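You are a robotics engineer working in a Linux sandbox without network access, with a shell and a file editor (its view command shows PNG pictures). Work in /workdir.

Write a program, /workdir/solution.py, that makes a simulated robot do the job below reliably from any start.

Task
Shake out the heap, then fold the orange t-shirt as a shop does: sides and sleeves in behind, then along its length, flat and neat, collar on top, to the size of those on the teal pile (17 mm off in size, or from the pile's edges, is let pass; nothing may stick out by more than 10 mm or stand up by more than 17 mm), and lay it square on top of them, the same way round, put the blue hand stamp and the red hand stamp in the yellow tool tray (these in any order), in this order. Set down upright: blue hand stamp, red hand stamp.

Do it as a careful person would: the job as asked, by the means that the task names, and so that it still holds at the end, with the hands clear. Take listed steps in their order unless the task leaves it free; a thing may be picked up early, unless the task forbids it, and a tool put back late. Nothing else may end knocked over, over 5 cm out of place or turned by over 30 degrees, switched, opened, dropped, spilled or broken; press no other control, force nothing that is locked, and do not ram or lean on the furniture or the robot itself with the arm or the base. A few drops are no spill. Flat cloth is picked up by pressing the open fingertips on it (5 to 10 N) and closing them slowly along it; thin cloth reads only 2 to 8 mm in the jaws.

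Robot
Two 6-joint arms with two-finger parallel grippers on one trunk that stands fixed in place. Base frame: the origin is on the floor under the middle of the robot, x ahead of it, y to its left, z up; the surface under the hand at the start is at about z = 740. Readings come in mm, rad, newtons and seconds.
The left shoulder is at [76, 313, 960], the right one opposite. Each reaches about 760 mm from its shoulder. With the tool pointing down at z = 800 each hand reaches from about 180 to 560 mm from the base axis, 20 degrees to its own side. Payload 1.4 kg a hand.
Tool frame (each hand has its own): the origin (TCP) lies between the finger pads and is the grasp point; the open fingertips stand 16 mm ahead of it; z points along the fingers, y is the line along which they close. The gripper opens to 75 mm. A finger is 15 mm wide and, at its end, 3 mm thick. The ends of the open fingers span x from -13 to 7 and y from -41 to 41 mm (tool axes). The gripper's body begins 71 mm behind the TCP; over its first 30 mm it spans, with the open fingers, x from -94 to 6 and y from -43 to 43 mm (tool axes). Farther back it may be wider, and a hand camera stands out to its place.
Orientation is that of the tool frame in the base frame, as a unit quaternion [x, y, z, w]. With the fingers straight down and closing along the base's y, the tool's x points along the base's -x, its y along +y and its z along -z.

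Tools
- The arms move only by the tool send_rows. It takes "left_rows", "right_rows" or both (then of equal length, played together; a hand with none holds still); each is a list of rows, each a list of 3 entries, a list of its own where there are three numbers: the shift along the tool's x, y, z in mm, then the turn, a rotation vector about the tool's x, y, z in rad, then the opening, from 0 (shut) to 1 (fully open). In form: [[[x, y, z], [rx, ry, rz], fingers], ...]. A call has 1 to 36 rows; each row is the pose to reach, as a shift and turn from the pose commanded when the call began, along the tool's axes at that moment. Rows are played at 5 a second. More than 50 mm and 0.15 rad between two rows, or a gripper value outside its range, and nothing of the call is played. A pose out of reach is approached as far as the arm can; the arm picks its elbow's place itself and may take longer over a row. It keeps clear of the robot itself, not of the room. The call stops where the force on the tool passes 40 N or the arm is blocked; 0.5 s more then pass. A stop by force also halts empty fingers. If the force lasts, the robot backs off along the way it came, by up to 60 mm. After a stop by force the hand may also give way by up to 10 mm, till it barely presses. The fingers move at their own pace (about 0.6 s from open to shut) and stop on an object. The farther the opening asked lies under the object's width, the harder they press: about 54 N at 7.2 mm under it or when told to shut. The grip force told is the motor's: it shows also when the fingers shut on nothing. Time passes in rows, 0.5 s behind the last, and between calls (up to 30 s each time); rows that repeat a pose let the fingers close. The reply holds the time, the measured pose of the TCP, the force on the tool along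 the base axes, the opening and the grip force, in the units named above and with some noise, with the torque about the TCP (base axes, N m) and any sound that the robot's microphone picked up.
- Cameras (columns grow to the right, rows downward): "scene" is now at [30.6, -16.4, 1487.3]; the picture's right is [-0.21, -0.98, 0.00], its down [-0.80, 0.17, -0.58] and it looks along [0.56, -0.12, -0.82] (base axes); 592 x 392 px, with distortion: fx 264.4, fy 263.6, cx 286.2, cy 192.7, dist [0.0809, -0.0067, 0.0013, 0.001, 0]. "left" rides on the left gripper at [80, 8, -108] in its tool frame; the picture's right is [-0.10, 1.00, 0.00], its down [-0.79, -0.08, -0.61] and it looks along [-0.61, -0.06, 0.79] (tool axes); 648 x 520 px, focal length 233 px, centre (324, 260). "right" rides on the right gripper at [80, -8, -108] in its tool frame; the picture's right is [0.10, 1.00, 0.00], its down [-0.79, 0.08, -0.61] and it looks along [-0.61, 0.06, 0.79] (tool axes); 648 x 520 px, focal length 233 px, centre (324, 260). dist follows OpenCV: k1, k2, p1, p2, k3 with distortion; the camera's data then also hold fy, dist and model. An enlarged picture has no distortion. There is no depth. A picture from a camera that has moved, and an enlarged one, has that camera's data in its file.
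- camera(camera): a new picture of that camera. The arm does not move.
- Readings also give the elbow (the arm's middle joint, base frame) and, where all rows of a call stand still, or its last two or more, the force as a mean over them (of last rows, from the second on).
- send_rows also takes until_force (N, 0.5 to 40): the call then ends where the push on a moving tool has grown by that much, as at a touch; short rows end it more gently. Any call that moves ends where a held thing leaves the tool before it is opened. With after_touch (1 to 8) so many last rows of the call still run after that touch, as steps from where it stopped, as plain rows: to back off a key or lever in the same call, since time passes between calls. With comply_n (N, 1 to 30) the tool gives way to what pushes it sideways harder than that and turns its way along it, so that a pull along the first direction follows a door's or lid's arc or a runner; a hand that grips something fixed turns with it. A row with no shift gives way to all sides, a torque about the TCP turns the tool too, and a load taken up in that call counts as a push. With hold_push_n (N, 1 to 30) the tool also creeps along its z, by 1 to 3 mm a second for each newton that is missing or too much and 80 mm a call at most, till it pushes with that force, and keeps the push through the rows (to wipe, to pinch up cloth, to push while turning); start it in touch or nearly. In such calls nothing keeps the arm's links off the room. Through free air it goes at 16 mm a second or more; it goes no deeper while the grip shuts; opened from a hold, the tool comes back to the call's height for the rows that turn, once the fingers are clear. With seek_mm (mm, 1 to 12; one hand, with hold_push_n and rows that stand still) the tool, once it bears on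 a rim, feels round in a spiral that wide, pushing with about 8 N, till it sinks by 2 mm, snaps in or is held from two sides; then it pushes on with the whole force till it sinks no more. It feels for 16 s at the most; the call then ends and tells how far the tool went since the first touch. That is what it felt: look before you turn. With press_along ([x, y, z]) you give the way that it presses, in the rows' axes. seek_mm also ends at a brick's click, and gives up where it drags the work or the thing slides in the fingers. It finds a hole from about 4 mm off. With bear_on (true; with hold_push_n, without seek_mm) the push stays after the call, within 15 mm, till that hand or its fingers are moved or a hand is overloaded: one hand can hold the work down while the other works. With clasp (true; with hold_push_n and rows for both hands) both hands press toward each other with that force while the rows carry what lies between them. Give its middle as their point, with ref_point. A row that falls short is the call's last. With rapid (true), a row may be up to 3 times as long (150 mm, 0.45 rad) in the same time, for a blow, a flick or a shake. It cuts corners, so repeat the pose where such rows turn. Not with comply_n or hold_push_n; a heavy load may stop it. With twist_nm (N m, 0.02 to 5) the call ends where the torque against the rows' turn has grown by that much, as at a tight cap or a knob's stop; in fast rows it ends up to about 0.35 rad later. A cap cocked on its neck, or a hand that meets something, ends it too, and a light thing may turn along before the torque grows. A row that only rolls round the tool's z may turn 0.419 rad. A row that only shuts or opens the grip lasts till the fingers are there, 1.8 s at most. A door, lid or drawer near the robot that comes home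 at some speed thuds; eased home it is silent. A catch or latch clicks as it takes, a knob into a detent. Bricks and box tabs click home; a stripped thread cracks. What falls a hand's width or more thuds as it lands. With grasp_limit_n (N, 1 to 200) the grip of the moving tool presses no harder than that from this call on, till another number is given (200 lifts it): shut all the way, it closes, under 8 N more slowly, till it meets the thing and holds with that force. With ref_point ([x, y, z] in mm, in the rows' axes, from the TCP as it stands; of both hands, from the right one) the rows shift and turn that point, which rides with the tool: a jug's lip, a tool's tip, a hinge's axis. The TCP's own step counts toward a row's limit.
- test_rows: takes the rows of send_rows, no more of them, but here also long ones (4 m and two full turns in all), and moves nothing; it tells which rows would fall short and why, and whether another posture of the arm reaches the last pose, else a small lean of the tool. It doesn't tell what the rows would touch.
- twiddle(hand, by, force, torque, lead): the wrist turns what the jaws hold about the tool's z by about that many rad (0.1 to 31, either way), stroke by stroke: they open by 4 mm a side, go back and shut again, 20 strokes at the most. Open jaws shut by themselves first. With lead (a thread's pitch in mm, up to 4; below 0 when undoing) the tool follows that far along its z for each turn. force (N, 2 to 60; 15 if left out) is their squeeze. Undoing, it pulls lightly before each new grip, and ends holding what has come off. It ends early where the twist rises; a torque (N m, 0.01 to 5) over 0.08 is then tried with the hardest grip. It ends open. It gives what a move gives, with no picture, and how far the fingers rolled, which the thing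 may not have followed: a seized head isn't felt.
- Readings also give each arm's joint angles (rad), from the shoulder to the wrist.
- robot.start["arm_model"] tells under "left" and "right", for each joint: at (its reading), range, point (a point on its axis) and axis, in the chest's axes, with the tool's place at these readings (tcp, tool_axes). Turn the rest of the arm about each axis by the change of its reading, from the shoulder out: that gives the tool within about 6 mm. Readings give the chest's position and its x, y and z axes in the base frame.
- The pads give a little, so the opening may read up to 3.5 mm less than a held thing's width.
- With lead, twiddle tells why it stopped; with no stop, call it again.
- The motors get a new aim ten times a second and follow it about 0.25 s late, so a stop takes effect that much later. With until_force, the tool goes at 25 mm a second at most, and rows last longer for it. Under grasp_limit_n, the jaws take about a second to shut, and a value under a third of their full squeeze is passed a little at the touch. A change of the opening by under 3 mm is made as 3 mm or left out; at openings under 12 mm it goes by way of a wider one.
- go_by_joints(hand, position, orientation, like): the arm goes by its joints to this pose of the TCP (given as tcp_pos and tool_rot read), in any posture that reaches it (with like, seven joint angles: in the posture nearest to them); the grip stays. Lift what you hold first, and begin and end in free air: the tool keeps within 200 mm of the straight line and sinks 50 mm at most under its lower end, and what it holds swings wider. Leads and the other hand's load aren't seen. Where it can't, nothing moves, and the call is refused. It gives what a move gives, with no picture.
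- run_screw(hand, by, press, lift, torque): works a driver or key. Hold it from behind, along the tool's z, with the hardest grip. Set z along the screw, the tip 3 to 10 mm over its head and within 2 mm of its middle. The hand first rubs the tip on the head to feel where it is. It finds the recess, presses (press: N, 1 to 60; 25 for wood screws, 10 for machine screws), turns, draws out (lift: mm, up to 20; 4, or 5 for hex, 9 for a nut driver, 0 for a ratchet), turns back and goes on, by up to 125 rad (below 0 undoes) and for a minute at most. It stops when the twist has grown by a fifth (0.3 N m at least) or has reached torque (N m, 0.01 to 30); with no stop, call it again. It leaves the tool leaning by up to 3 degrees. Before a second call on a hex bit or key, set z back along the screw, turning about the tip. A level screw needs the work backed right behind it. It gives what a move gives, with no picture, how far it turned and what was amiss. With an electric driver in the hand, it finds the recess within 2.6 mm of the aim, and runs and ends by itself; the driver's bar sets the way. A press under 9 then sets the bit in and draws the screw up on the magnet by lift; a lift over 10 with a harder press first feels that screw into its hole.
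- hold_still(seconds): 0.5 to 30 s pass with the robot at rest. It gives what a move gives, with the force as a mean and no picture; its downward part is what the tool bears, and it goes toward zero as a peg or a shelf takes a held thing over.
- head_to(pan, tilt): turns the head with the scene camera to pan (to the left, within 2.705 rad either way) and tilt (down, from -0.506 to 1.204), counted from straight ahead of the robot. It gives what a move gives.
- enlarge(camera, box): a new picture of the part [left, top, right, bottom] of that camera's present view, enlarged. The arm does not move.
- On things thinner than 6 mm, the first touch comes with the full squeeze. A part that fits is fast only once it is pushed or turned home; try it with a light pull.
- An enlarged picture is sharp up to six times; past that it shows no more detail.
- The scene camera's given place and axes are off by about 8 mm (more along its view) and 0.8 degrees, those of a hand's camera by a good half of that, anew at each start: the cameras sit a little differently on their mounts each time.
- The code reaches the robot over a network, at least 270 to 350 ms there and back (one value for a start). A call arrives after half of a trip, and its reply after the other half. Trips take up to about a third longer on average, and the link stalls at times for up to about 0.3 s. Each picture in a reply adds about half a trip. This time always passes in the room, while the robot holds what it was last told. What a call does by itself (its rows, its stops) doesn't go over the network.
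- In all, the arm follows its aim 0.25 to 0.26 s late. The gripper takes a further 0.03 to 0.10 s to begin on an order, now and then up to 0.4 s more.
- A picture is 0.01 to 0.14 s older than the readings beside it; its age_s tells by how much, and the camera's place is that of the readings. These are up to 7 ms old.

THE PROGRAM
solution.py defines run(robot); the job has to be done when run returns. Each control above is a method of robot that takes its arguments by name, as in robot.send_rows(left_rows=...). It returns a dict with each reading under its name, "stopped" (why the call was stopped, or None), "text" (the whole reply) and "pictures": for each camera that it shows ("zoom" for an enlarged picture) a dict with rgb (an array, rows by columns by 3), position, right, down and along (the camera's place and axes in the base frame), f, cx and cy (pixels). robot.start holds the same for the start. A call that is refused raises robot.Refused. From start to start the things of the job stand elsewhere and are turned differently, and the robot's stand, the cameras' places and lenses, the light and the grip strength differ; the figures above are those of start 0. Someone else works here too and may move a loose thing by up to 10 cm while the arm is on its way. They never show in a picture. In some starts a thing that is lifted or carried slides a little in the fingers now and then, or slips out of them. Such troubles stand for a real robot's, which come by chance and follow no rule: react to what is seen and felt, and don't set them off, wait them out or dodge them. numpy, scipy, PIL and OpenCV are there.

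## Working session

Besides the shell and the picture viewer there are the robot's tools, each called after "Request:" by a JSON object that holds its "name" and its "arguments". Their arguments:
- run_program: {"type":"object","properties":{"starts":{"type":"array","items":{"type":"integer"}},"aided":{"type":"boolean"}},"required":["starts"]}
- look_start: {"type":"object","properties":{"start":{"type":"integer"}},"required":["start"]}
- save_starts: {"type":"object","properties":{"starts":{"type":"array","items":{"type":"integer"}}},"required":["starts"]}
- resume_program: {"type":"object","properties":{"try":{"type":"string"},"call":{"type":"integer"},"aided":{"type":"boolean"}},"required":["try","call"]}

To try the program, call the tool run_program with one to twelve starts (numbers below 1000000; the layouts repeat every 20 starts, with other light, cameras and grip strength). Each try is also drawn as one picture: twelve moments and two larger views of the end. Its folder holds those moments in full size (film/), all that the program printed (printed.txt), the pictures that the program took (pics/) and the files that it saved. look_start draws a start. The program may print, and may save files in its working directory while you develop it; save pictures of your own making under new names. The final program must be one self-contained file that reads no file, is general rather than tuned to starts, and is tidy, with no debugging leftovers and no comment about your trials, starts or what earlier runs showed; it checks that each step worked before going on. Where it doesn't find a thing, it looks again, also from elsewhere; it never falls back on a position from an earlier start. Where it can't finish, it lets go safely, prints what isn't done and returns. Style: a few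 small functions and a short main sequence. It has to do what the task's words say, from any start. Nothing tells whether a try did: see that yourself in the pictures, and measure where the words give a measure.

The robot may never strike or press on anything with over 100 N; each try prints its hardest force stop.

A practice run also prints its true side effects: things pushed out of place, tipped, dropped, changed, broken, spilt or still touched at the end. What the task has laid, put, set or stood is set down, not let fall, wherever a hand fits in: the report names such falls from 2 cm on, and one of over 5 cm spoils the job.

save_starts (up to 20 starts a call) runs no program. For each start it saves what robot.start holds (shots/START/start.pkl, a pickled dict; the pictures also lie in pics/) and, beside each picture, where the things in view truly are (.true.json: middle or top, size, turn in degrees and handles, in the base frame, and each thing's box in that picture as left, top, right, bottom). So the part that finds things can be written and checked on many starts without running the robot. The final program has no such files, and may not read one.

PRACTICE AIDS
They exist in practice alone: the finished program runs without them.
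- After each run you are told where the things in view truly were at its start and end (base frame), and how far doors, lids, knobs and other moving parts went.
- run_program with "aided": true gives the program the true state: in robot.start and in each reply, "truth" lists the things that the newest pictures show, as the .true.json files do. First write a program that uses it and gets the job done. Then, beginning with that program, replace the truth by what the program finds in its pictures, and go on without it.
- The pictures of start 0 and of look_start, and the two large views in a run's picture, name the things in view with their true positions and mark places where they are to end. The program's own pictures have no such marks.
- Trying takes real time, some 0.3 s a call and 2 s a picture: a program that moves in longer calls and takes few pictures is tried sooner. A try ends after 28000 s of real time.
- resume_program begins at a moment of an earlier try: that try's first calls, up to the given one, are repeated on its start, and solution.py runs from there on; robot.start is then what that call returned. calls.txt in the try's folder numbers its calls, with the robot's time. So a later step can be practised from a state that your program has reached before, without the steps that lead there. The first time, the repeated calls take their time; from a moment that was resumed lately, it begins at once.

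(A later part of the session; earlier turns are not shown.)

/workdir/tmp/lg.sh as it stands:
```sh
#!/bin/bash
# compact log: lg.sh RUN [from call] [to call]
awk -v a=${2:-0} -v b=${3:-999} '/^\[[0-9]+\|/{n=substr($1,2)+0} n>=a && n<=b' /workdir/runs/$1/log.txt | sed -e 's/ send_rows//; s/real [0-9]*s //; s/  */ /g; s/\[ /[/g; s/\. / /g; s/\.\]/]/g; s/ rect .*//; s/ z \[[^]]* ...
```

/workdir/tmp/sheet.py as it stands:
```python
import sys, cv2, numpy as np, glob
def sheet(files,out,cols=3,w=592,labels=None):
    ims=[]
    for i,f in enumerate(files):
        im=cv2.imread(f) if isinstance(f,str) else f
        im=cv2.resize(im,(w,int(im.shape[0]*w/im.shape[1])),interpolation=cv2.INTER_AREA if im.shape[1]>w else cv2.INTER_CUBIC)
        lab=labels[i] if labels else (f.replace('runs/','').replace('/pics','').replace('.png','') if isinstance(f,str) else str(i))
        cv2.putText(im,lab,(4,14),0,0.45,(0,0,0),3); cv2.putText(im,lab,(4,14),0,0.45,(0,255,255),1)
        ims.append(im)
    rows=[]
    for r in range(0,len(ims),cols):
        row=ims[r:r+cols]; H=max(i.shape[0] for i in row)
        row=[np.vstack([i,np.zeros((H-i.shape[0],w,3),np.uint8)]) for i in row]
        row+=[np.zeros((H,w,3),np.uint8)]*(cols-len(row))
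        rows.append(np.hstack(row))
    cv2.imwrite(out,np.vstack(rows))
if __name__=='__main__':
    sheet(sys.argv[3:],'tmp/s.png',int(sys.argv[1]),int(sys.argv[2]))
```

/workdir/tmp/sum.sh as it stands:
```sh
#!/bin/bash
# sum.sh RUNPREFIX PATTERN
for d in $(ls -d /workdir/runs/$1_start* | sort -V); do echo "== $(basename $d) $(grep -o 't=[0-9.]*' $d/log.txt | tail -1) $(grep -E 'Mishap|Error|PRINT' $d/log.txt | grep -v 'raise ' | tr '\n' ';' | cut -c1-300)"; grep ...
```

Request:
{"name": "run_program", "arguments": {"starts": [9,12,15,18,19,29,32,35,38], "aided": true}}

```text
start 9: the program ran to its end; ended at 22 s after 16 calls; force stops 0; side effects: te shirt is still touched; picture: runs/041_start9/film.png
truly, at the start (base frame, mm): orange t-shirt middle [334.0, -258.0, 772.0], its own corners (two of the hem, then the upper outer ends) [[330.0, -179.0, 741.0], [338.0, -251.0, 741.0], [236.0, -307.0, 741.0], [411.0, -203.0, 741.0]], the middle of its top edge [312.0, -342.0, 745.0], 21% lying open; blue hand stamp middle [523.0, 226.0, 771.0], turned -86.0 degrees; tray top [564.0, 343.0, 753.0], turned -86.0 degrees; red hand stamp middle [612.0, 233.0, 771.0], turned -86.0 degrees; folded teal t-shirt middle [313.0, 332.0, 780.0], turned -86.0 degrees; folded teal t-shirt middle [307.0, 337.0, 759.0], turned -89.0 degrees; shirt pile ware board middle [310.0, 335.0, 744.0], turned -87.0 degrees; class ware board middle [566.0, 310.0, 744.0], turned -86.0 degrees; yellow tool tray middle [564.0, 343.0, 764.0], turned -86.0 degrees
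truly, at the end (base frame, mm): orange t-shirt middle [334.0, -258.0, 772.0], its own corners (two of the hem, then the upper outer ends) [[330.0, -179.0, 741.0], [338.0, -251.0, 741.0], [236.0, -307.0, 741.0], [411.0, -203.0, 741.0]], the middle of its top edge [312.0, -342.0, 745.0], 21% lying open; blue hand stamp middle [523.0, 226.0, 771.0], turned -86.0 degrees; tray top [564.0, 343.0, 753.0], turned -86.0 degrees; red hand stamp middle [612.0, 233.0, 771.0], turned -86.0 degrees

start 12: the program ran to its end; ended at 198 s after 94 calls; force stops 0; side effects: none; picture: runs/041_start12/film.png
truly, at the start (base frame, mm): orange t-shirt middle [334.0, -258.0, 772.0], its own corners (two of the hem, then the upper outer ends) [[330.0, -179.0, 741.0], [339.0, -251.0, 741.0], [236.0, -307.0, 741.0], [411.0, -203.0, 741.0]], the middle of its top edge [312.0, -342.0, 745.0], 21% lying open; blue hand stamp middle [522.0, 244.0, 771.0], turned -96.0 degrees; tray top [583.0, 351.0, 753.0], turned -96.0 degrees; red hand stamp middle [611.0, 234.0, 771.0], turned -96.0 degrees; folded teal t-shirt middle [323.0, 328.0, 780.0], turned -91.0 degrees; folded teal t-shirt middle [318.0, 334.0, 759.0], turned -94.0 degrees; shirt pile ware board middle [321.0, 331.0, 744.0], turned -93.0 degrees; yellow tool tray middle [583.0, 351.0, 764.0], turned -96.0 degrees; class ware board middle [580.0, 318.0, 744.0], turned -96.0 degrees
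truly, at the end (base frame, mm): orange t-shirt middle [435.0, -42.0, 749.0], its own corners (two of the hem, then the upper outer ends) [[646.0, -4.0, 763.0], [642.0, -37.0, 758.0], [336.0, -22.0, 763.0], [347.0, -96.0, 753.0]], the middle of its top edge [239.0, -65.0, 742.0], 49% lying open; blue hand stamp middle [522.0, 244.0, 771.0], turned -96.0 degrees; tray top [583.0, 351.0, 753.0], turned -96.0 degrees; red hand stamp middle [611.0, 234.0, 771.0], turned -96.0 degrees; folded teal t-shirt middle [323.0, 328.0, 780.0], turned -91.0 degrees; folded teal t-shirt middle [318.0, 334.0, 759.0], turned -94.0 degrees; shirt pile ware board middle [321.0, 331.0, 744.0], turned -93.0 degrees; yellow tool tray middle [583.0, 351.0, 764.0], turned -96.0 degrees

start 15: the program ran to its end; ended at 33 s after 19 calls; force stops 0; side effects: te shirt is still touched; picture: runs/041_start15/film.png
truly, at the start (base frame, mm): orange t-shirt middle [334.0, -258.0, 772.0], its own corners (two of the hem, then the upper outer ends) [[330.0, -179.0, 741.0], [339.0, -251.0, 741.0], [236.0, -307.0, 741.0], [411.0, -203.0, 741.0]], the middle of its top edge [312.0, -342.0, 745.0], 21% lying open; blue hand stamp middle [531.0, 266.0, 771.0], turned -112.0 degrees; tray top [621.0, 352.0, 753.0], turned -112.0 degrees; red hand stamp middle [614.0, 232.0, 771.0], turned -112.0 degrees; folded teal t-shirt middle [328.0, 289.0, 780.0], turned -88.0 degrees; folded teal t-shirt middle [322.0, 295.0, 759.0], turned -91.0 degrees; shirt pile ware board middle [325.0, 292.0, 744.0], turned -89.0 degrees
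truly, at the end (base frame, mm): orange t-shirt middle [335.0, -258.0, 771.0], its own corners (two of the hem, then the upper outer ends) [[330.0, -179.0, 741.0], [339.0, -251.0, 741.0], [236.0, -307.0, 741.0], [413.0, -207.0, 741.0]], the middle of its top edge [312.0, -342.0, 745.0], 21% lying open; blue hand stamp middle [531.0, 266.0, 771.0], turned -112.0 degrees; tray top [621.0, 352.0, 753.0], turned -112.0 degrees; red hand stamp middle [614.0, 232.0, 771.0], turned -112.0 degrees

start 18: the program ran to its end; ended at 29 s after 19 calls; force stops 0; side effects: te shirt is still touched; picture: runs/041_start18/film.png
truly, at the start (base frame, mm): orange t-shirt middle [334.0, -258.0, 772.0], its own corners (two of the hem, then the upper outer ends) [[330.0, -179.0, 741.0], [338.0, -251.0, 741.0], [236.0, -307.0, 741.0], [411.0, -203.0, 741.0]], the middle of its top edge [312.0, -342.0, 745.0], 21% lying open; blue hand stamp middle [531.0, 231.0, 771.0], turned -87.0 degrees; tray top [576.0, 347.0, 753.0], turned -87.0 degrees; red hand stamp middle [621.0, 235.0, 771.0], turned -87.0 degrees; folded teal t-shirt middle [324.0, 314.0, 780.0], turned -87.0 degrees; folded teal t-shirt middle [318.0, 319.0, 759.0], turned -89.0 degrees; shirt pile ware board middle [321.0, 317.0, 744.0], turned -88.0 degrees; yellow tool tray middle [576.0, 347.0, 764.0], turned -87.0 degrees; class ware board middle [577.0, 314.0, 744.0], turned -87.0 degrees
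truly, at the end (base frame, mm): orange t-shirt middle [338.0, -257.0, 770.0], its own corners (two of the hem, then the upper outer ends) [[330.0, -179.0, 741.0], [339.0, -251.0, 741.0], [236.0, -308.0, 741.0], [425.0, -206.0, 741.0]], the middle of its top edge [312.0, -342.0, 745.0], 22% lying open; blue hand stamp middle [531.0, 231.0, 771.0], turned -87.0 degrees; tray top [576.0, 347.0, 753.0], turned -87.0 degrees; red hand stamp middle [621.0, 235.0, 771.0], turned -87.0 degrees

start 19: the program ran to its end; ended at 175 s after 88 calls; force stops 0; side effects: none; picture: runs/041_start19/film.png
truly, at the start (base frame, mm): orange t-shirt middle [334.0, -258.0, 772.0], its own corners (two of the hem, then the upper outer ends) [[330.0, -179.0, 741.0], [338.0, -251.0, 741.0], [236.0, -307.0, 741.0], [411.0, -203.0, 741.0]], the middle of its top edge [312.0, -342.0, 745.0], 21% lying open; blue hand stamp middle [532.0, 223.0, 771.0], turned -95.0 degrees; tray top [591.0, 332.0, 753.0], turned -95.0 degrees; red hand stamp middle [622.0, 216.0, 771.0], turned -95.0 degrees; folded teal t-shirt middle [319.0, 343.0, 780.0], turned -96.0 degrees; folded teal t-shirt middle [313.0, 349.0, 759.0], turned -99.0 degrees; shirt pile ware board middle [316.0, 346.0, 744.0], turned -98.0 degrees; yellow tool tray middle [591.0, 332.0, 764.0], turned -95.0 degrees; class ware board middle [588.0, 299.0, 744.0], turned -95.0 degrees
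truly, at the end (base frame, mm): orange t-shirt middle [439.0, -51.0, 748.0], its own corners (two of the hem, then the upper outer ends) [[641.0, 65.0, 750.0], [631.0, -28.0, 767.0], [334.0, -51.0, 766.0], [348.0, -77.0, 758.0]], the middle of its top edge [249.0, -94.0, 742.0], 53% lying open; blue hand stamp middle [532.0, 223.0, 771.0], turned -95.0 degrees; tray top [591.0, 332.0, 753.0], turned -95.0 degrees; red hand stamp middle [622.0, 216.0, 771.0], turned -95.0 degrees; folded teal t-shirt middle [319.0, 343.0, 780.0], turned -96.0 degrees; folded teal t-shirt middle [313.0, 349.0, 759.0], turned -99.0 degrees; shirt pile ware board middle [316.0, 346.0, 744.0], turned -98.0 degrees; yellow tool tray middle [591.0, 332.0, 764.0], turned -95.0 degrees

start 29: the program ran to its end; ended at 229 s after 112 calls; force stops 0; side effects: none; picture: runs/041_start29/film.png
truly, at the start (base frame, mm): orange t-shirt middle [334.0, -258.0, 772.0], its own corners (two of the hem, then the upper outer ends) [[330.0, -179.0, 741.0], [338.0, -251.0, 741.0], [236.0, -307.0, 741.0], [411.0, -203.0, 741.0]], the middle of its top edge [312.0, -342.0, 745.0], 21% lying open; blue hand stamp middle [523.0, 226.0, 771.0], turned -86.0 degrees; tray top [564.0, 343.0, 753.0], turned -86.0 degrees; red hand stamp middle [612.0, 233.0, 771.0], turned -86.0 degrees; folded teal t-shirt middle [313.0, 332.0, 780.0], turned -86.0 degrees; folded teal t-shirt middle [307.0, 337.0, 759.0], turned -89.0 degrees; shirt pile ware board middle [310.0, 335.0, 744.0], turned -87.0 degrees; yellow tool tray middle [564.0, 343.0, 764.0], turned -86.0 degrees; class ware board middle [566.0, 310.0, 744.0], turned -86.0 degrees
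truly, at the end (base frame, mm): orange t-shirt middle [452.0, -50.0, 750.0], its own corners (two of the hem, then the upper outer ends) [[651.0, -36.0, 748.0], [646.0, -16.0, 758.0], [340.0, -29.0, 761.0], [359.0, -48.0, 753.0]], the middle of its top edge [252.0, -70.0, 744.0], 46% lying open; blue hand stamp middle [523.0, 226.0, 771.0], turned -86.0 degrees; tray top [564.0, 343.0, 753.0], turned -86.0 degrees; red hand stamp middle [612.0, 233.0, 771.0], turned -86.0 degrees; folded teal t-shirt middle [313.0, 332.0, 780.0], turned -86.0 degrees; folded teal t-shirt middle [307.0, 337.0, 759.0], turned -89.0 degrees; shirt pile ware board middle [310.0, 335.0, 744.0], turned -87.0 degrees; yellow tool tray middle [564.0, 343.0, 764.0], turned -86.0 degrees; class ware board middle [566.0, 310.0, 744.0], turned -86.0 degrees

start 32: the program ran to its end; ended at 31 s after 19 calls; force stops 0; side effects: te shirt is still touched; picture: runs/041_start32/film.png
truly, at the start (base frame, mm): orange t-shirt middle [334.0, -258.0, 772.0], its own corners (two of the hem, then the upper outer ends) [[330.0, -179.0, 741.0], [338.0, -251.0, 741.0], [236.0, -307.0, 741.0], [411.0, -203.0, 741.0]], the middle of its top edge [312.0, -342.0, 745.0], 21% lying open; blue hand stamp middle [522.0, 243.0, 771.0], turned -96.0 degrees; tray top [583.0, 351.0, 753.0], turned -96.0 degrees; red hand stamp middle [611.0, 234.0, 771.0], turned -96.0 degrees; folded teal t-shirt middle [324.0, 328.0, 780.0], turned -92.0 degrees; folded teal t-shirt middle [318.0, 334.0, 759.0], turned -94.0 degrees; shirt pile ware board middle [321.0, 331.0, 744.0], turned -93.0 degrees; yellow tool tray middle [583.0, 351.0, 764.0], turned -96.0 degrees; class ware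 board middle [580.0, 318.0, 744.0], turned -96.0 degrees
truly, at the end (base frame, mm): orange t-shirt middle [335.0, -258.0, 771.0], its own corners (two of the hem, then the upper outer ends) [[330.0, -179.0, 741.0], [339.0, -251.0, 741.0], [236.0, -307.0, 741.0], [414.0, -207.0, 741.0]], the middle of its top edge [312.0, -342.0, 745.0], 21% lying open; blue hand stamp middle [522.0, 243.0, 771.0], turned -96.0 degrees; tray top [583.0, 351.0, 753.0], turned -96.0 degrees; red hand stamp middle [611.0, 234.0, 771.0], turned -96.0 degrees

start 35: the program ran to its end; ended at 32 s after 19 calls; force stops 0; side effects: te shirt is still touched; picture: runs/041_start35/film.png
truly, at the start (base frame, mm): orange t-shirt middle [334.0, -258.0, 772.0], its own corners (two of the hem, then the upper outer ends) [[330.0, -179.0, 741.0], [338.0, -251.0, 741.0], [236.0, -307.0, 741.0], [411.0, -203.0, 741.0]], the middle of its top edge [312.0, -342.0, 745.0], 21% lying open; blue hand stamp middle [531.0, 266.0, 771.0], turned -112.0 degrees; tray top [621.0, 351.0, 753.0], turned -112.0 degrees; red hand stamp middle [614.0, 232.0, 771.0], turned -112.0 degrees; folded teal t-shirt middle [328.0, 289.0, 780.0], turned -88.0 degrees; folded teal t-shirt middle [322.0, 294.0, 759.0], turned -91.0 degrees; shirt pile ware board middle [325.0, 292.0, 744.0], turned -89.0 degrees
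truly, at the end (base frame, mm): orange t-shirt middle [337.0, -256.0, 770.0], its own corners (two of the hem, then the upper outer ends) [[328.0, -177.0, 741.0], [338.0, -250.0, 741.0], [236.0, -308.0, 741.0], [425.0, -204.0, 741.0]], the middle of its top edge [312.0, -342.0, 745.0], 22% lying open; blue hand stamp middle [531.0, 266.0, 771.0], turned -112.0 degrees; tray top [621.0, 351.0, 753.0], turned -112.0 degrees; red hand stamp middle [614.0, 232.0, 771.0], turned -112.0 degrees

start 38: the program ran to its end; ended at 31 s after 19 calls; force stops 0; side effects: te shirt is still touched; picture: runs/041_start38/film.png
truly, at the start (base frame, mm): orange t-shirt middle [334.0, -258.0, 772.0], its own corners (two of the hem, then the upper outer ends) [[330.0, -179.0, 741.0], [338.0, -251.0, 741.0], [236.0, -307.0, 741.0], [411.0, -203.0, 741.0]], the middle of its top edge [312.0, -342.0, 745.0], 21% lying open; blue hand stamp middle [531.0, 231.0, 771.0], turned -87.0 degrees; tray top [576.0, 347.0, 753.0], turned -87.0 degrees; red hand stamp middle [621.0, 235.0, 771.0], turned -87.0 degrees; folded teal t-shirt middle [324.0, 314.0, 780.0], turned -87.0 degrees; folded teal t-shirt middle [318.0, 319.0, 759.0], turned -89.0 degrees; shirt pile ware board middle [321.0, 317.0, 744.0], turned -88.0 degrees; yellow tool tray middle [576.0, 347.0, 764.0], turned -87.0 degrees; class ware board middle [577.0, 314.0, 744.0], turned -87.0 degrees
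truly, at the end (base frame, mm): orange t-shirt middle [335.0, -258.0, 771.0], its own corners (two of the hem, then the upper outer ends) [[330.0, -179.0, 741.0], [338.0, -251.0, 741.0], [236.0, -307.0, 741.0], [421.0, -210.0, 741.0]], the middle of its top edge [311.0, -342.0, 745.0], 21% lying open; blue hand stamp middle [531.0, 231.0, 771.0], turned -87.0 degrees; tray top [576.0, 347.0, 753.0], turned -87.0 degrees; red hand stamp middle [621.0, 235.0, 771.0], turned -87.0 degrees
```

```bash
cd /workdir; tmp/sum.sh 041 'TICKET|VARIANT|flat|flap|pinched' 900 | sed 's/pinched //g; s/miss \[[^]]*\]//g'
```

```text
== 041_start9 t=22.1 <run_path>.Mishap: the left hand did not get hold of the cloth;
 TICKET 8 /workdir/runs/041_start9| VARIANT p4s 9| left  z 744.65 gap 0.00|

== 041_start12 t=196.4 
 TICKET 7 /workdir/runs/041_start12| VARIANT p5s 12| left  z 742.57 gap 1.50| right  z 742.25 gap 2.40| left  z 742.31 gap 2.90| right  z 740.81 gap 2.60| flat [225.8 -50.5] 0.11 width 318.37 length 419.57 sleeves 243.33 -243.51 area 149978.25| left  z 740.60 gap 2.60| right  z 740.90 gap 2.60| left  z 745.11 gap 4.00| right  z 745.19 gap 3.70| flap left [422.8 33.4] 759.58| flap right [424.4 -32.1] 762.88|

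== 041_start15 t=32.7 <run_path>.Mishap: the left hand did not get hold of the cloth;
 TICKET 6 /workdir/runs/041_start15| VARIANT p5h 15| left  z 740.07 gap 0.00|

== 041_start18 t=29.1 <run_path>.Mishap: the left hand did not get hold of the cloth;
 TICKET 0 /workdir/runs/041_start18| VARIANT p1h 18| left  z 742.27 gap 0.00|

== 041_start19 t=174.2 
 TICKET 2 /workdir/runs/041_start19| VARIANT p2h 19| left  z 742.16 gap 1.50| right  z 743.45 gap 2.30| left  z 741.89 gap 2.70| right  z 740.71 gap 2.90| flat [234.8 -89.4] 0.20 width 319.91 length 420.71 sleeves 231.31 -237.60 area 140915.25| flap left [406.9 21.7] 763.37| flap right [379 -22.2] 758.55| left  z 740.10 gap 2.50| right  z 740.81 gap 2.50|

== 041_start29 t=227.9 
 TICKET 3 /workdir/runs/041_start29| VARIANT p1s 9| left  z 747.12 gap 2.00| right  z 743.40 gap 2.30| left  z 743.21 gap 2.60| right  z 741.10 gap 2.90| flat [216.2 -69.3] 0.14 width 322.75 length 430.78 sleeves 195.93 -251.73 area 148432.50| flat [218.5 -72.8] 0.14 width 322.45 length 429.65 sleeves 196.79 -251.31 area 149616.00| flat [219.5 -67.8] 0.13 width 321.45 length 427.78 sleeves 194.63 -252.20 area 148947.75| flat [222.2 -74.6] 0.14 width 322.33 length 423.95 sleeves 194.33 -253.26 area 148313.25| left  z 741.66 gap 2.90| right  z 741.20 gap 2.60| left  z 744.87 gap 3.20| right  z 749.11 gap 3.50| flap left [425.1 20.2] 762.22| flap right [424.6 -20.5] 761.65|

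== 041_start32 t=31.0 <run_path>.Mishap: the left hand did not get hold of the cloth;
 TICKET 5 /workdir/runs/041_start32| VARIANT p4h 12| left  z 739.93 gap 0.00|

== 041_start35 t=31.4 <run_path>.Mishap: the left hand did not get hold of the cloth;
 TICKET 1 /workdir/runs/041_start35| VARIANT p3h 15| left  z 740.92 gap 0.00|

== 041_start38 t=31.2 <run_path>.Mishap: the left hand did not get hold of the cloth;
 TICKET 4 /workdir/runs/041_start38| VARIANT p3s 18| left  z 742.37 gap 0.00|
```

```bash
cd /workdir && for s in 9 15 18 32; do echo "== $s"; tmp/lg.sh 041_start$s 11 30 300 | sed 's/|Traceback.*//; s/| r goal.*gap 36.. |/|/'; done; python3 tmp/sheet.py 6 220 $(for s in 9 15 18 32 35 38 12 19; do ls runs/041_start$s/0[12]*_regl.png | sed -n '1p;2p;$p'; done)
```

```text
== 9

[11|4] t=15.3  | l goal [440 -195 771] err [4.3 -0.5 12.1] F [-0.1 -0.1 -0.5] gap 36.0 | far pose left [0 0 0]
[13|5] t=17.0  | l goal [436 -194 753] err [5.3 0.3 12.6] F [0.2 1 1 ] gap 36.0
[14|6] push t=19.6  | l goal [436 -194 753] err [5.4 -0.4 6.4] F [-0.2 1 4 ] gap 36.0 | far pose left [0 0 14]
[16|7] push t=22.1  | l goal [436 -194 721] err [1.2 -4.9 23.2] F [-1.1 0.9 5.1] gap 0.0 | pinched left miss [-1.5 -0 0 ] z 744.65 gap 0.00 
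== 15

[11|4] t=17.4  | l goal [416 -187 770] err [3.3 1.1 12.3] F [-0.1 0.3 0.6] gap 36.0 | register left [6 -7.5] differ 0.022 offset [0 0 0] hand off spot [-2.7 8.6]
[13|5] t=19.6  | l goal [413 -188 752] err [2.7 4 6.5] F [0.3 0.7 -0.1] gap 36.0
[14|6] push t=22.4  | l goal [413 -188 752] err [6 -2.2 -1.8] F [-0.2 1 2 ] gap 36.0 | register left [-3 6] differ 0.030 offset [6 -7.5 6.2] hand off spot [5.9 -9.2]
[16|7] t=24.6  | l goal [410 -185 752] err [0.8 3.8 -6.5] F [3.6 -5.3 0.3] gap 36.0
[17|8] push t=27.3  | l goal [410 -185 752] err [4.2 -1.3 -8.5] F [1.5 -1.8 1.9] gap 36.0 | register left [0 -3] differ 0.051 offset [3 -1.5 5.7] hand off spot [-1.1 3.7]
[19|9] push t=32.7  | l goal [410 -183 722] err [7.5 -6.5 18.3] F [-1.2 1.8 2.5] gap 0.0 | pinched left miss [1.1 -2.5 0 ] z 740.07 gap 0.00 
== 18

[11|4] t=17.3  | l goal [408 -201 770] err [2.5 -0 11.4] F [0.3 -0.7 2 ] gap 36.0 | register left [15 -7.5] differ 0.031 offset [0 0 0] hand off spot [-12.5 7.5]
[13|5] t=19.1  | l goal [406 -201 752] err [-2.7 0.7 6.6] F [-1.4 3.4 0.8] gap 36.0
[14|6] push t=21.7  | l goal [406 -201 752] err [1.1 -4.2 4.9] F [-1.7 2.4 2.7] gap 36.0 | register left [-6 16.5] differ 0.027 offset [15 -7.5 12.9] hand off spot [4.8 -20.7]
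[16|7] t=23.9  | l goal [407 -197 752] err [-3.5 4.6 -1.5] F [-0.6 0.3 -0.2] gap 36.0
[17|8] push t=26.7  | l goal [407 -197 752] err [0.8 -1.2 -8.2] F [0.5 -0.9 0.7] gap 36.0 | register left [1.5 0 ] differ 0.048 offset [9 9 12.7] hand off spot [-1.7 2.6]
[19|9] push t=29.1  | l goal [406 -197 722] err [1.8 -4.3 20.4] F [-0.6 -0 2.1] gap 0.0 | pinched left miss [1.1 -2.6 0 ] z 742.27 gap 0.00 
== 32

[11|4] t=17.0  | l goal [423 -188 771] err [2.6 1.2 11.3] F [0.3 -0.8 0.2] gap 36.0 | register left [3 -4.5] differ 0.020 offset [0 0 0] hand off spot [-0.4 5.7]
[13|5] t=18.8  | l goal [421 -190 753] err [2.4 2.8 8.9] F [-2.9 3.2 0.9] gap 36.0
[14|6] push t=21.5  | l goal [421 -190 753] err [5.7 -2.7 -3.5] F [-1.1 1.6 1.9] gap 36.0 | register left [-1.5 3 ] differ 0.047 offset [3 -4.5 4.5] hand off spot [4.9 -6.7]
[16|7] t=23.4  | l goal [418 -186 753] err [0 4.5 -2.8] F [1.8 -3.1 0.5] gap 36.0
[17|8] push t=26.1  | l goal [418 -186 753] err [4.1 -2 -7.2] F [0.1 0 1 ] gap 36.0 | register left [-3 0] differ 0.036 offset [1.5 -1.5 5.3] hand off spot [2 0.4]
[19|9] push t=31.0  | l goal [420 -186 722] err [6.7 -6.2 18.1] F [-1.3 2.2 3 ] gap 0.0 | pinched left miss [-0.8 -0.4 0 ] z 739.93 gap 0.00 ls: cannot access 'runs/041_start9/0[12]*_regl.png': No such file or directory
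```

View /workdir/tmp/s.png

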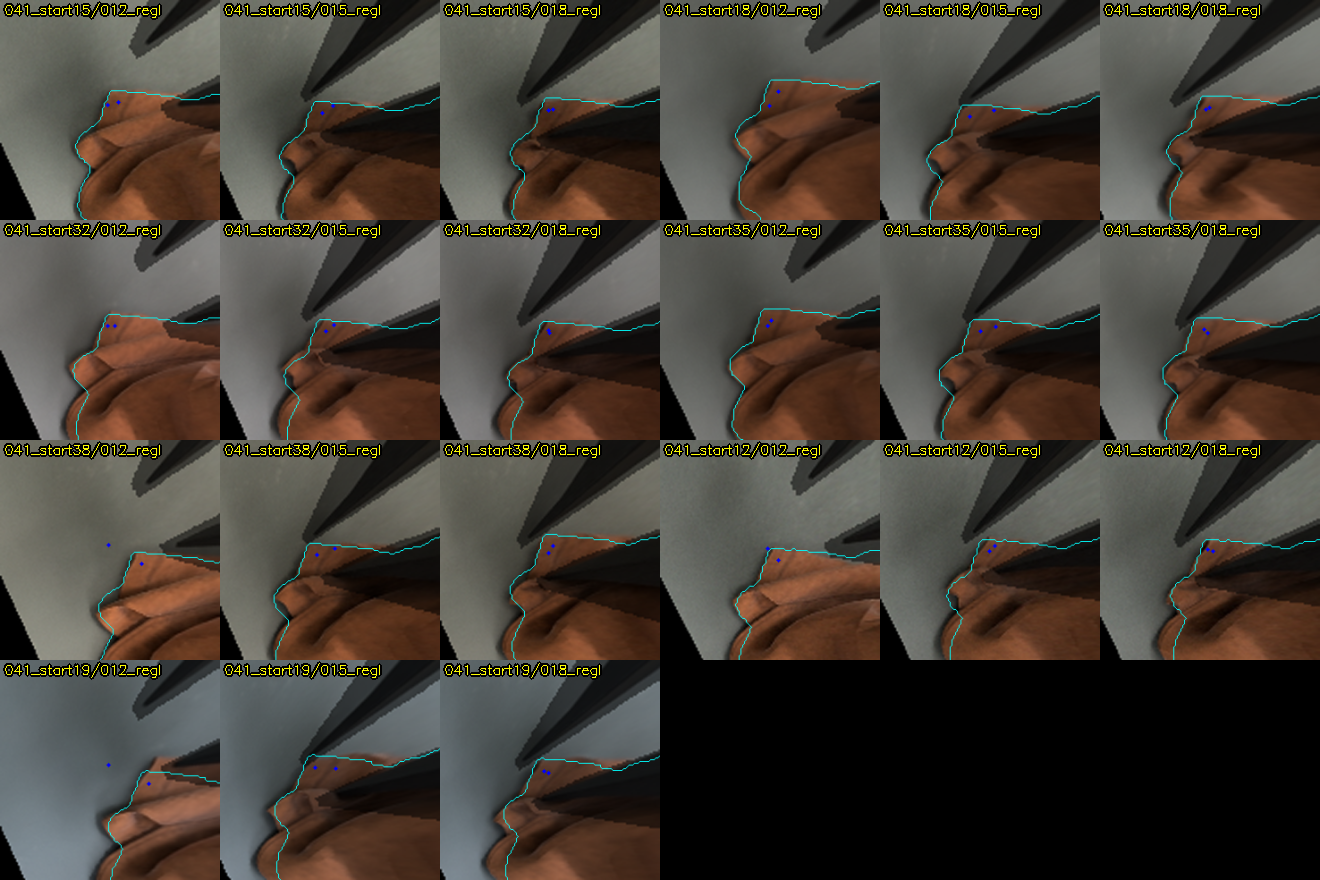

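```bash
cd /workdir && wc -l src/*.py && cat src/a_core.py
```

```text
  263 src/a_core.py
  256 src/b_see.py
  166 src/c_shake.py
  145 src/d_fold.py
   63 src/dev.py
   72 src/e_stamps.py
   17 src/f_main.py
  982 total
"""Shake out the orange t-shirt, fold it, lay it on the teal pile and stand both stamps in the tray.

Lengths are in mm. Places are those of the fingertips, in the base frame as the head camera sees it.
"""
import copy
from collections import namedtuple

import cv2
import numpy as np
from scipy import ndimage, optimize, stats
from scipy.spatial.transform import Rotation as Rot

SIDE = {"left": 1, "right": -1}
SHOULDER = {"left": np.array([60.0, 300, 960]), "right": np.array([60.0, -300, 960])}
TIP = np.array([-2.0, 0, 16])                   # fingertips in the tool frame
CAMERA = np.array([80.0, 0, -108])              # hand camera in the tool frame
OPEN = 75.0
TABLE, CLOTH, PILE_TOP = 740.0, 744.0, 790.0    # heights
HANDLE, KNOB = 779.0, 786.0                     # heights of the middle and the knob of a stamp's handle
PACK = (229, 189)                               # length and width of a folded shirt
PILE_LAYERS, PILE_AREA = (759, 782), 36100      # heights of the pile's two shirts, area that both cover
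WORK_AREA = (170, 790, -420, 260)               # x from, x to, y from, y to
STOCK_AREA = (170, 790, 60, 580)
WHOLE_TABLE = (170, 900, -420, 800)

Goal = namedtuple("Goal", "place turn gap", defaults=(None, None, None))
REST = {"rows": 1}


class Mishap(Exception):
    """A step did not come out as it should."""


def vec(*parts):
    return np.hstack(parts).astype(float)


def unit(v):
    return np.asarray(v, float) / np.linalg.norm(v)


def along(angle):
    return vec(np.cos(angle), np.sin(angle))


def bearing(v):
    return np.arctan2(v[1], v[0])


def leftward(v):
    return vec(-v[1], v[0])


# ---------------------------------------------------------------- what the arms can reach

def leaning(v):
    """Rotation that swings fingers which point down toward v, by |v| rad."""
    return Rot.from_rotvec([v[1], -v[0], 0])


def down(yaw=0.0, lean=(0, 0)):
    return leaning(lean) * Rot.from_euler("z", yaw) * Rot.from_euler("y", np.pi)


def outward(hand, place):
    return unit(place[:2] - SHOULDER[hand][:2])


def posture(hand, place, turn):
    """The room (rad) left to the nearest joint limit, and the places of elbow and wrist joints."""
    x, y, z = turn.as_matrix().T
    wrist = place - 42 * x - 182.4 * z
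    out = vec(outward(hand, wrist), 0)
    side = vec(leftward(out), 0)
    pitch = np.arctan2(z @ out, -z[2])
    knuckle = wrist - 73.7 * (np.sin(pitch) * out - vec(0, 0, np.cos(pitch)))
    root = SHOULDER[hand] + 20 * out
    far, high = (knuckle - root) @ out, (knuckle - root)[2]
    span, upper, fore = np.hypot(far, high), 264.0, 252.2
    bend = np.pi + 0.24 - np.arccos(np.clip((upper**2 + fore**2 - span**2) / (2 * upper * fore), -1, 1))
    lift = np.arctan2(far, high) - np.arccos(np.clip((upper**2 + span**2 - fore**2) / (2 * upper * span), -1, 1))
    level = side - z * (z @ side)
    room = min((514 - span) / 200, 2.0 - abs(bearing(out)), lift + 1.536, 2.06 - lift, 3.054 - bend,
               1.536 - abs(np.pi - pitch - lift - bend), 1.536 - abs(np.arcsin(np.clip(z @ side, -1, 1))),
               2.06 - abs(np.arctan2(level @ x, level @ y)))
    return room, (root + upper * (np.sin(lift) * out + vec(0, 0, np.cos(lift))), knuckle, wrist)


def reachable(hand, place, turn, room=0.04):
    """The turn, leaned away from the shoulder no more than the arm needs to get there."""
    out, best = outward(hand, place), (-9, turn)
    for lean in np.arange(0, 1.9, 0.02):
        leaned = leaning(lean * out) * turn
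        left = posture(hand, place, leaned)[0]
        if left > room:
            return leaned
        best = max(best, (left, leaned), key=lambda option: option[0])
    return best[1]


def hand_clearance(place, turn):
    """Distance of gripper and hand camera from the robot's base plate and the table."""
    parts = np.array([(*CAMERA, 16), (6, 54, -69, 0), (6, -54, -69, 0), (-94, 43, -71, 0),
                      (-94, -43, -71, 0), (-44, 0, -130, 30), (-44, 0, -166, 30)], float)
    x, _, z = (place + turn.apply(parts[:, :3] - TIP)).T
    return (np.minimum(np.maximum(x - 175, z - 853), z - TABLE) - parts[:, 3]).min()


def arm_clearance(left, right):
    """Distance between the two arms, each given as (place, turn)."""
    def links(hand, place, turn):
        x, _, z = turn.as_matrix().T
        elbow, knuckle, wrist = posture(hand, place, turn)[1]
        palm = place - 42 * x - 95 * z
        ends = np.array([(elbow, knuckle), (knuckle, wrist), (wrist, palm), (palm, place - 25 * z),
                         (place + 82 * x - 124 * z, place + 30 * x - 110 * z)])
        return ends[:, :1] + (ends[:, 1:] - ends[:, :1]) * np.linspace(0, 1, 8)[:, None]
    radius = vec(65, 78, 60, 25, 30)
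    apart = links("left", *left)[:, None, :, None] - links("right", *right)[None, :, None, :]
    return (np.linalg.norm(apart, axis=-1).min((2, 3)) - radius[:, None] - radius).min()


def pinch_options(hand, spot, line, dip):
    """Ways (cost, turn) to stand both fingertips on the table, closing as nearly as may be along the line."""
    place, facing, options = vec(spot, TABLE), bearing(outward(hand, spot)), []
    for skew in np.arange(-1.5, 1.51, 0.1):
        outer = along(bearing(line) + skew)
        yaw = facing + (bearing(outer) - facing) % np.pi - np.pi / 2
        for lean in (0, 0.25, -0.25, 0.5, -0.5, 0.7):
            turn = reachable(hand, place, down(yaw, lean * along(yaw) - dip * outer), 0.08)
            jaw, clear = turn.apply([0, 1, 0]), hand_clearance(place, turn)
            if posture(hand, place, turn)[0] > 0.07 and abs(jaw[2] * np.sign(jaw[:2] @ outer) + dip) < 0.07 and clear > 5:
                options.append((abs(skew) + 0.3 * abs(lean) + 0.02 * max(0, 30 - clear), turn))
    if not options:
        raise Mishap("the cloth lies out of reach")
    return sorted(options, key=lambda option: option[0])[:14]


def pinch_poses(spots, dip=0.0):
    """For {hand: (spot, closing line)} the poses {hand: (spot, turn)} that keep the arms apart."""
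    options = {hand: pinch_options(hand, *spots[hand], dip) for hand in spots}
    if len(spots) == 1:
        return {hand: (spots[hand][0], options[hand][0][1]) for hand in spots}
    left, right = (vec(spots[hand][0], CLOTH) for hand in SIDE)
    _, *turns = min(((a + b + 0.05 * max(0, 15 - arm_clearance((left, one), (right, two))), one, two)
                     for a, one in options["left"] for b, two in options["right"]), key=lambda pair: pair[0])
    return {hand: (spots[hand][0], turn) for hand, turn in zip(SIDE, turns)}


# ---------------------------------------------------------------- moving

def blend(a, b, share):
    return Goal(a.place + (b.place - a.place) * share,
                a.turn * Rot.from_rotvec((a.turn.inv() * b.turn).as_rotvec() * share), b.gap)


def row_count(a, b, step, swing):
    return max(int(np.ceil(max(np.linalg.norm(a[hand].place - b[hand].place) / step,
                               (a[hand].turn.inv() * b[hand].turn).magnitude() / swing, 1e-6))) for hand in a)


class Rig:
    """The robot, moved to absolute fingertip goals, and what has been learned about its cameras."""

    def __init__(self, robot):
        self.robot, self.state = robot, robot.start
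        self.offset = {hand: np.zeros(3) for hand in SIDE}      # arm readings less head camera's view
        self.mount = {hand: np.zeros(3) for hand in SIDE}       # error of a hand camera's place
        self.nearer = 0.0                                       # error of the head camera's place along its view
        self.grey = {}                                          # each camera's colour of grey
        self.aim = {hand: Goal(*self.reading(hand), OPEN) for hand in SIDE}
        self.wish = {hand: self.aim[hand].turn for hand in SIDE}

    def call(self, name, **arguments):
        reply = getattr(self.robot, name)(**arguments)
        if "left_tcp_pos" in reply:
            self.state = reply
        return reply

    def reading(self, hand):
        turn = Rot.from_quat(self.state[hand + "_tool_rot"])
        return self.state[hand + "_tcp_pos"] + turn.apply(TIP), turn

    def place(self, hand):
        return self.reading(hand)[0] - self.offset[hand]

    def goal(self, hand):
        return self.aim[hand].place - self.offset[hand]

    def gap(self, hand):
        return self.state[hand + "_finger_gap"]

    def shifted(self, shift, hands=SIDE, **pace):
        return {**{hand: Goal(self.goal(hand) + shift) for hand in hands}, **pace}

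    def plan(self, legs, hands, speed):
        now = {hand: self.aim[hand]._replace(turn=self.wish[hand]) for hand in hands}
        rows = [{hand: self.aim[hand] for hand in hands}]
        for leg in legs:
            end = dict(now)
            for hand in set(leg) & set(hands):
                place, turn, gap = leg[hand]
                end[hand] = Goal(now[hand].place if place is None else place + self.offset[hand],
                                 now[hand].turn if turn is None else turn, now[hand].gap if gap is None else gap)
            count = max(leg.get("rows", 1), row_count(now, end, leg.get("step", 46), 0.145 * speed))
            for i in range(1, count + 1):
                row = {hand: blend(now[hand], end[hand], i / count) for hand in hands}
                row = {hand: goal._replace(turn=reachable(hand, *goal[:2])) for hand, goal in row.items()}
                last, parts = rows[-1], row_count(rows[-1], row, 47 * speed, 0.145 * speed)
                rows += [{hand: blend(last[hand], row[hand], (j + 1) / parts) for hand in hands} for j in range(parts)]
            now = end
        self.wish.update({hand: now[hand].turn for hand in hands})
        return rows[1:]

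    def move(self, *legs, **options):
        """Goes through the legs: {hand: Goal}, with "step" (mm a row) or "rows" (at least) for the pace."""
        hands = [hand for hand in SIDE if any(hand in leg for leg in legs)]
        rows = self.plan(legs, hands, 3 if options.get("rapid") else 1)
        for first in range(0, len(rows), 36):
            batch, arguments = rows[first:first + 36], {}
            for hand in hands:
                start, back = self.aim[hand].place, self.aim[hand].turn.inv()
                arguments[hand + "_rows"] = [
                    [(back.apply(place - turn.apply(TIP) - start) + TIP).tolist(),
                     (back * turn).as_rotvec().tolist(), gap / OPEN] for place, turn, gap in (row[hand] for row in batch)]
            reply = self.call("send_rows", **arguments, **options)
            self.aim.update(batch[-1])
            show(self, hands)  #dbg
            if reply["stopped"] or "out of reach" in reply["text"]:
                for hand in hands:
                    self.aim[hand] = Goal(*self.reading(hand), 0 if self.gap(hand) < 12 else self.gap(hand))
                    self.wish[hand] = self.aim[hand].turn
                raise Mishap(f"a move was cut short ({reply['stopped'] or 'out of reach'})")

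    def settle(self, places, axes=(1, 1, 1)):
        """Takes out the lag by which the soft joints come to rest off {hand: place}."""
        for _ in range(2):
            miss = {hand: (place - self.place(hand)) * axes for hand, place in places.items()}
            leg = {hand: Goal(self.goal(hand) + 0.9 * miss[hand]) for hand in miss if np.linalg.norm(miss[hand]) > 3}
            if not leg:
                return
            self.move(leg, REST)

    def press(self, hand, *legs, force=3):
        """Plays the legs while the hand creeps straight down and keeps a light push."""
        self.move(*legs, hold_push_n=force, press_along=self.aim[hand].turn.inv().apply([0, 0, -1]).tolist())
        place = self.reading(hand)[0]
        give = ((place - SHOULDER[hand])[:2]**2).sum() / 16300      # the aim stays so far under the fingertips
        self.aim[hand] = self.aim[hand]._replace(place=vec(self.aim[hand].place[:2], place[2] - give))

    def touch_down(self, hand, force=3):
        self.press(hand, {hand: Goal(), "rows": 9}, force=force)


def parked(hand):
    place = vec(305, SIDE[hand] * 400, 965) if hand == "right" else vec(250, 520, 965)
    return Goal(place, down(bearing(outward(hand, place)), 0.3 * outward(hand, place)), OPEN)


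def park(rig, hands=SIDE):
    rig.move({hand: parked(hand) for hand in hands})
```

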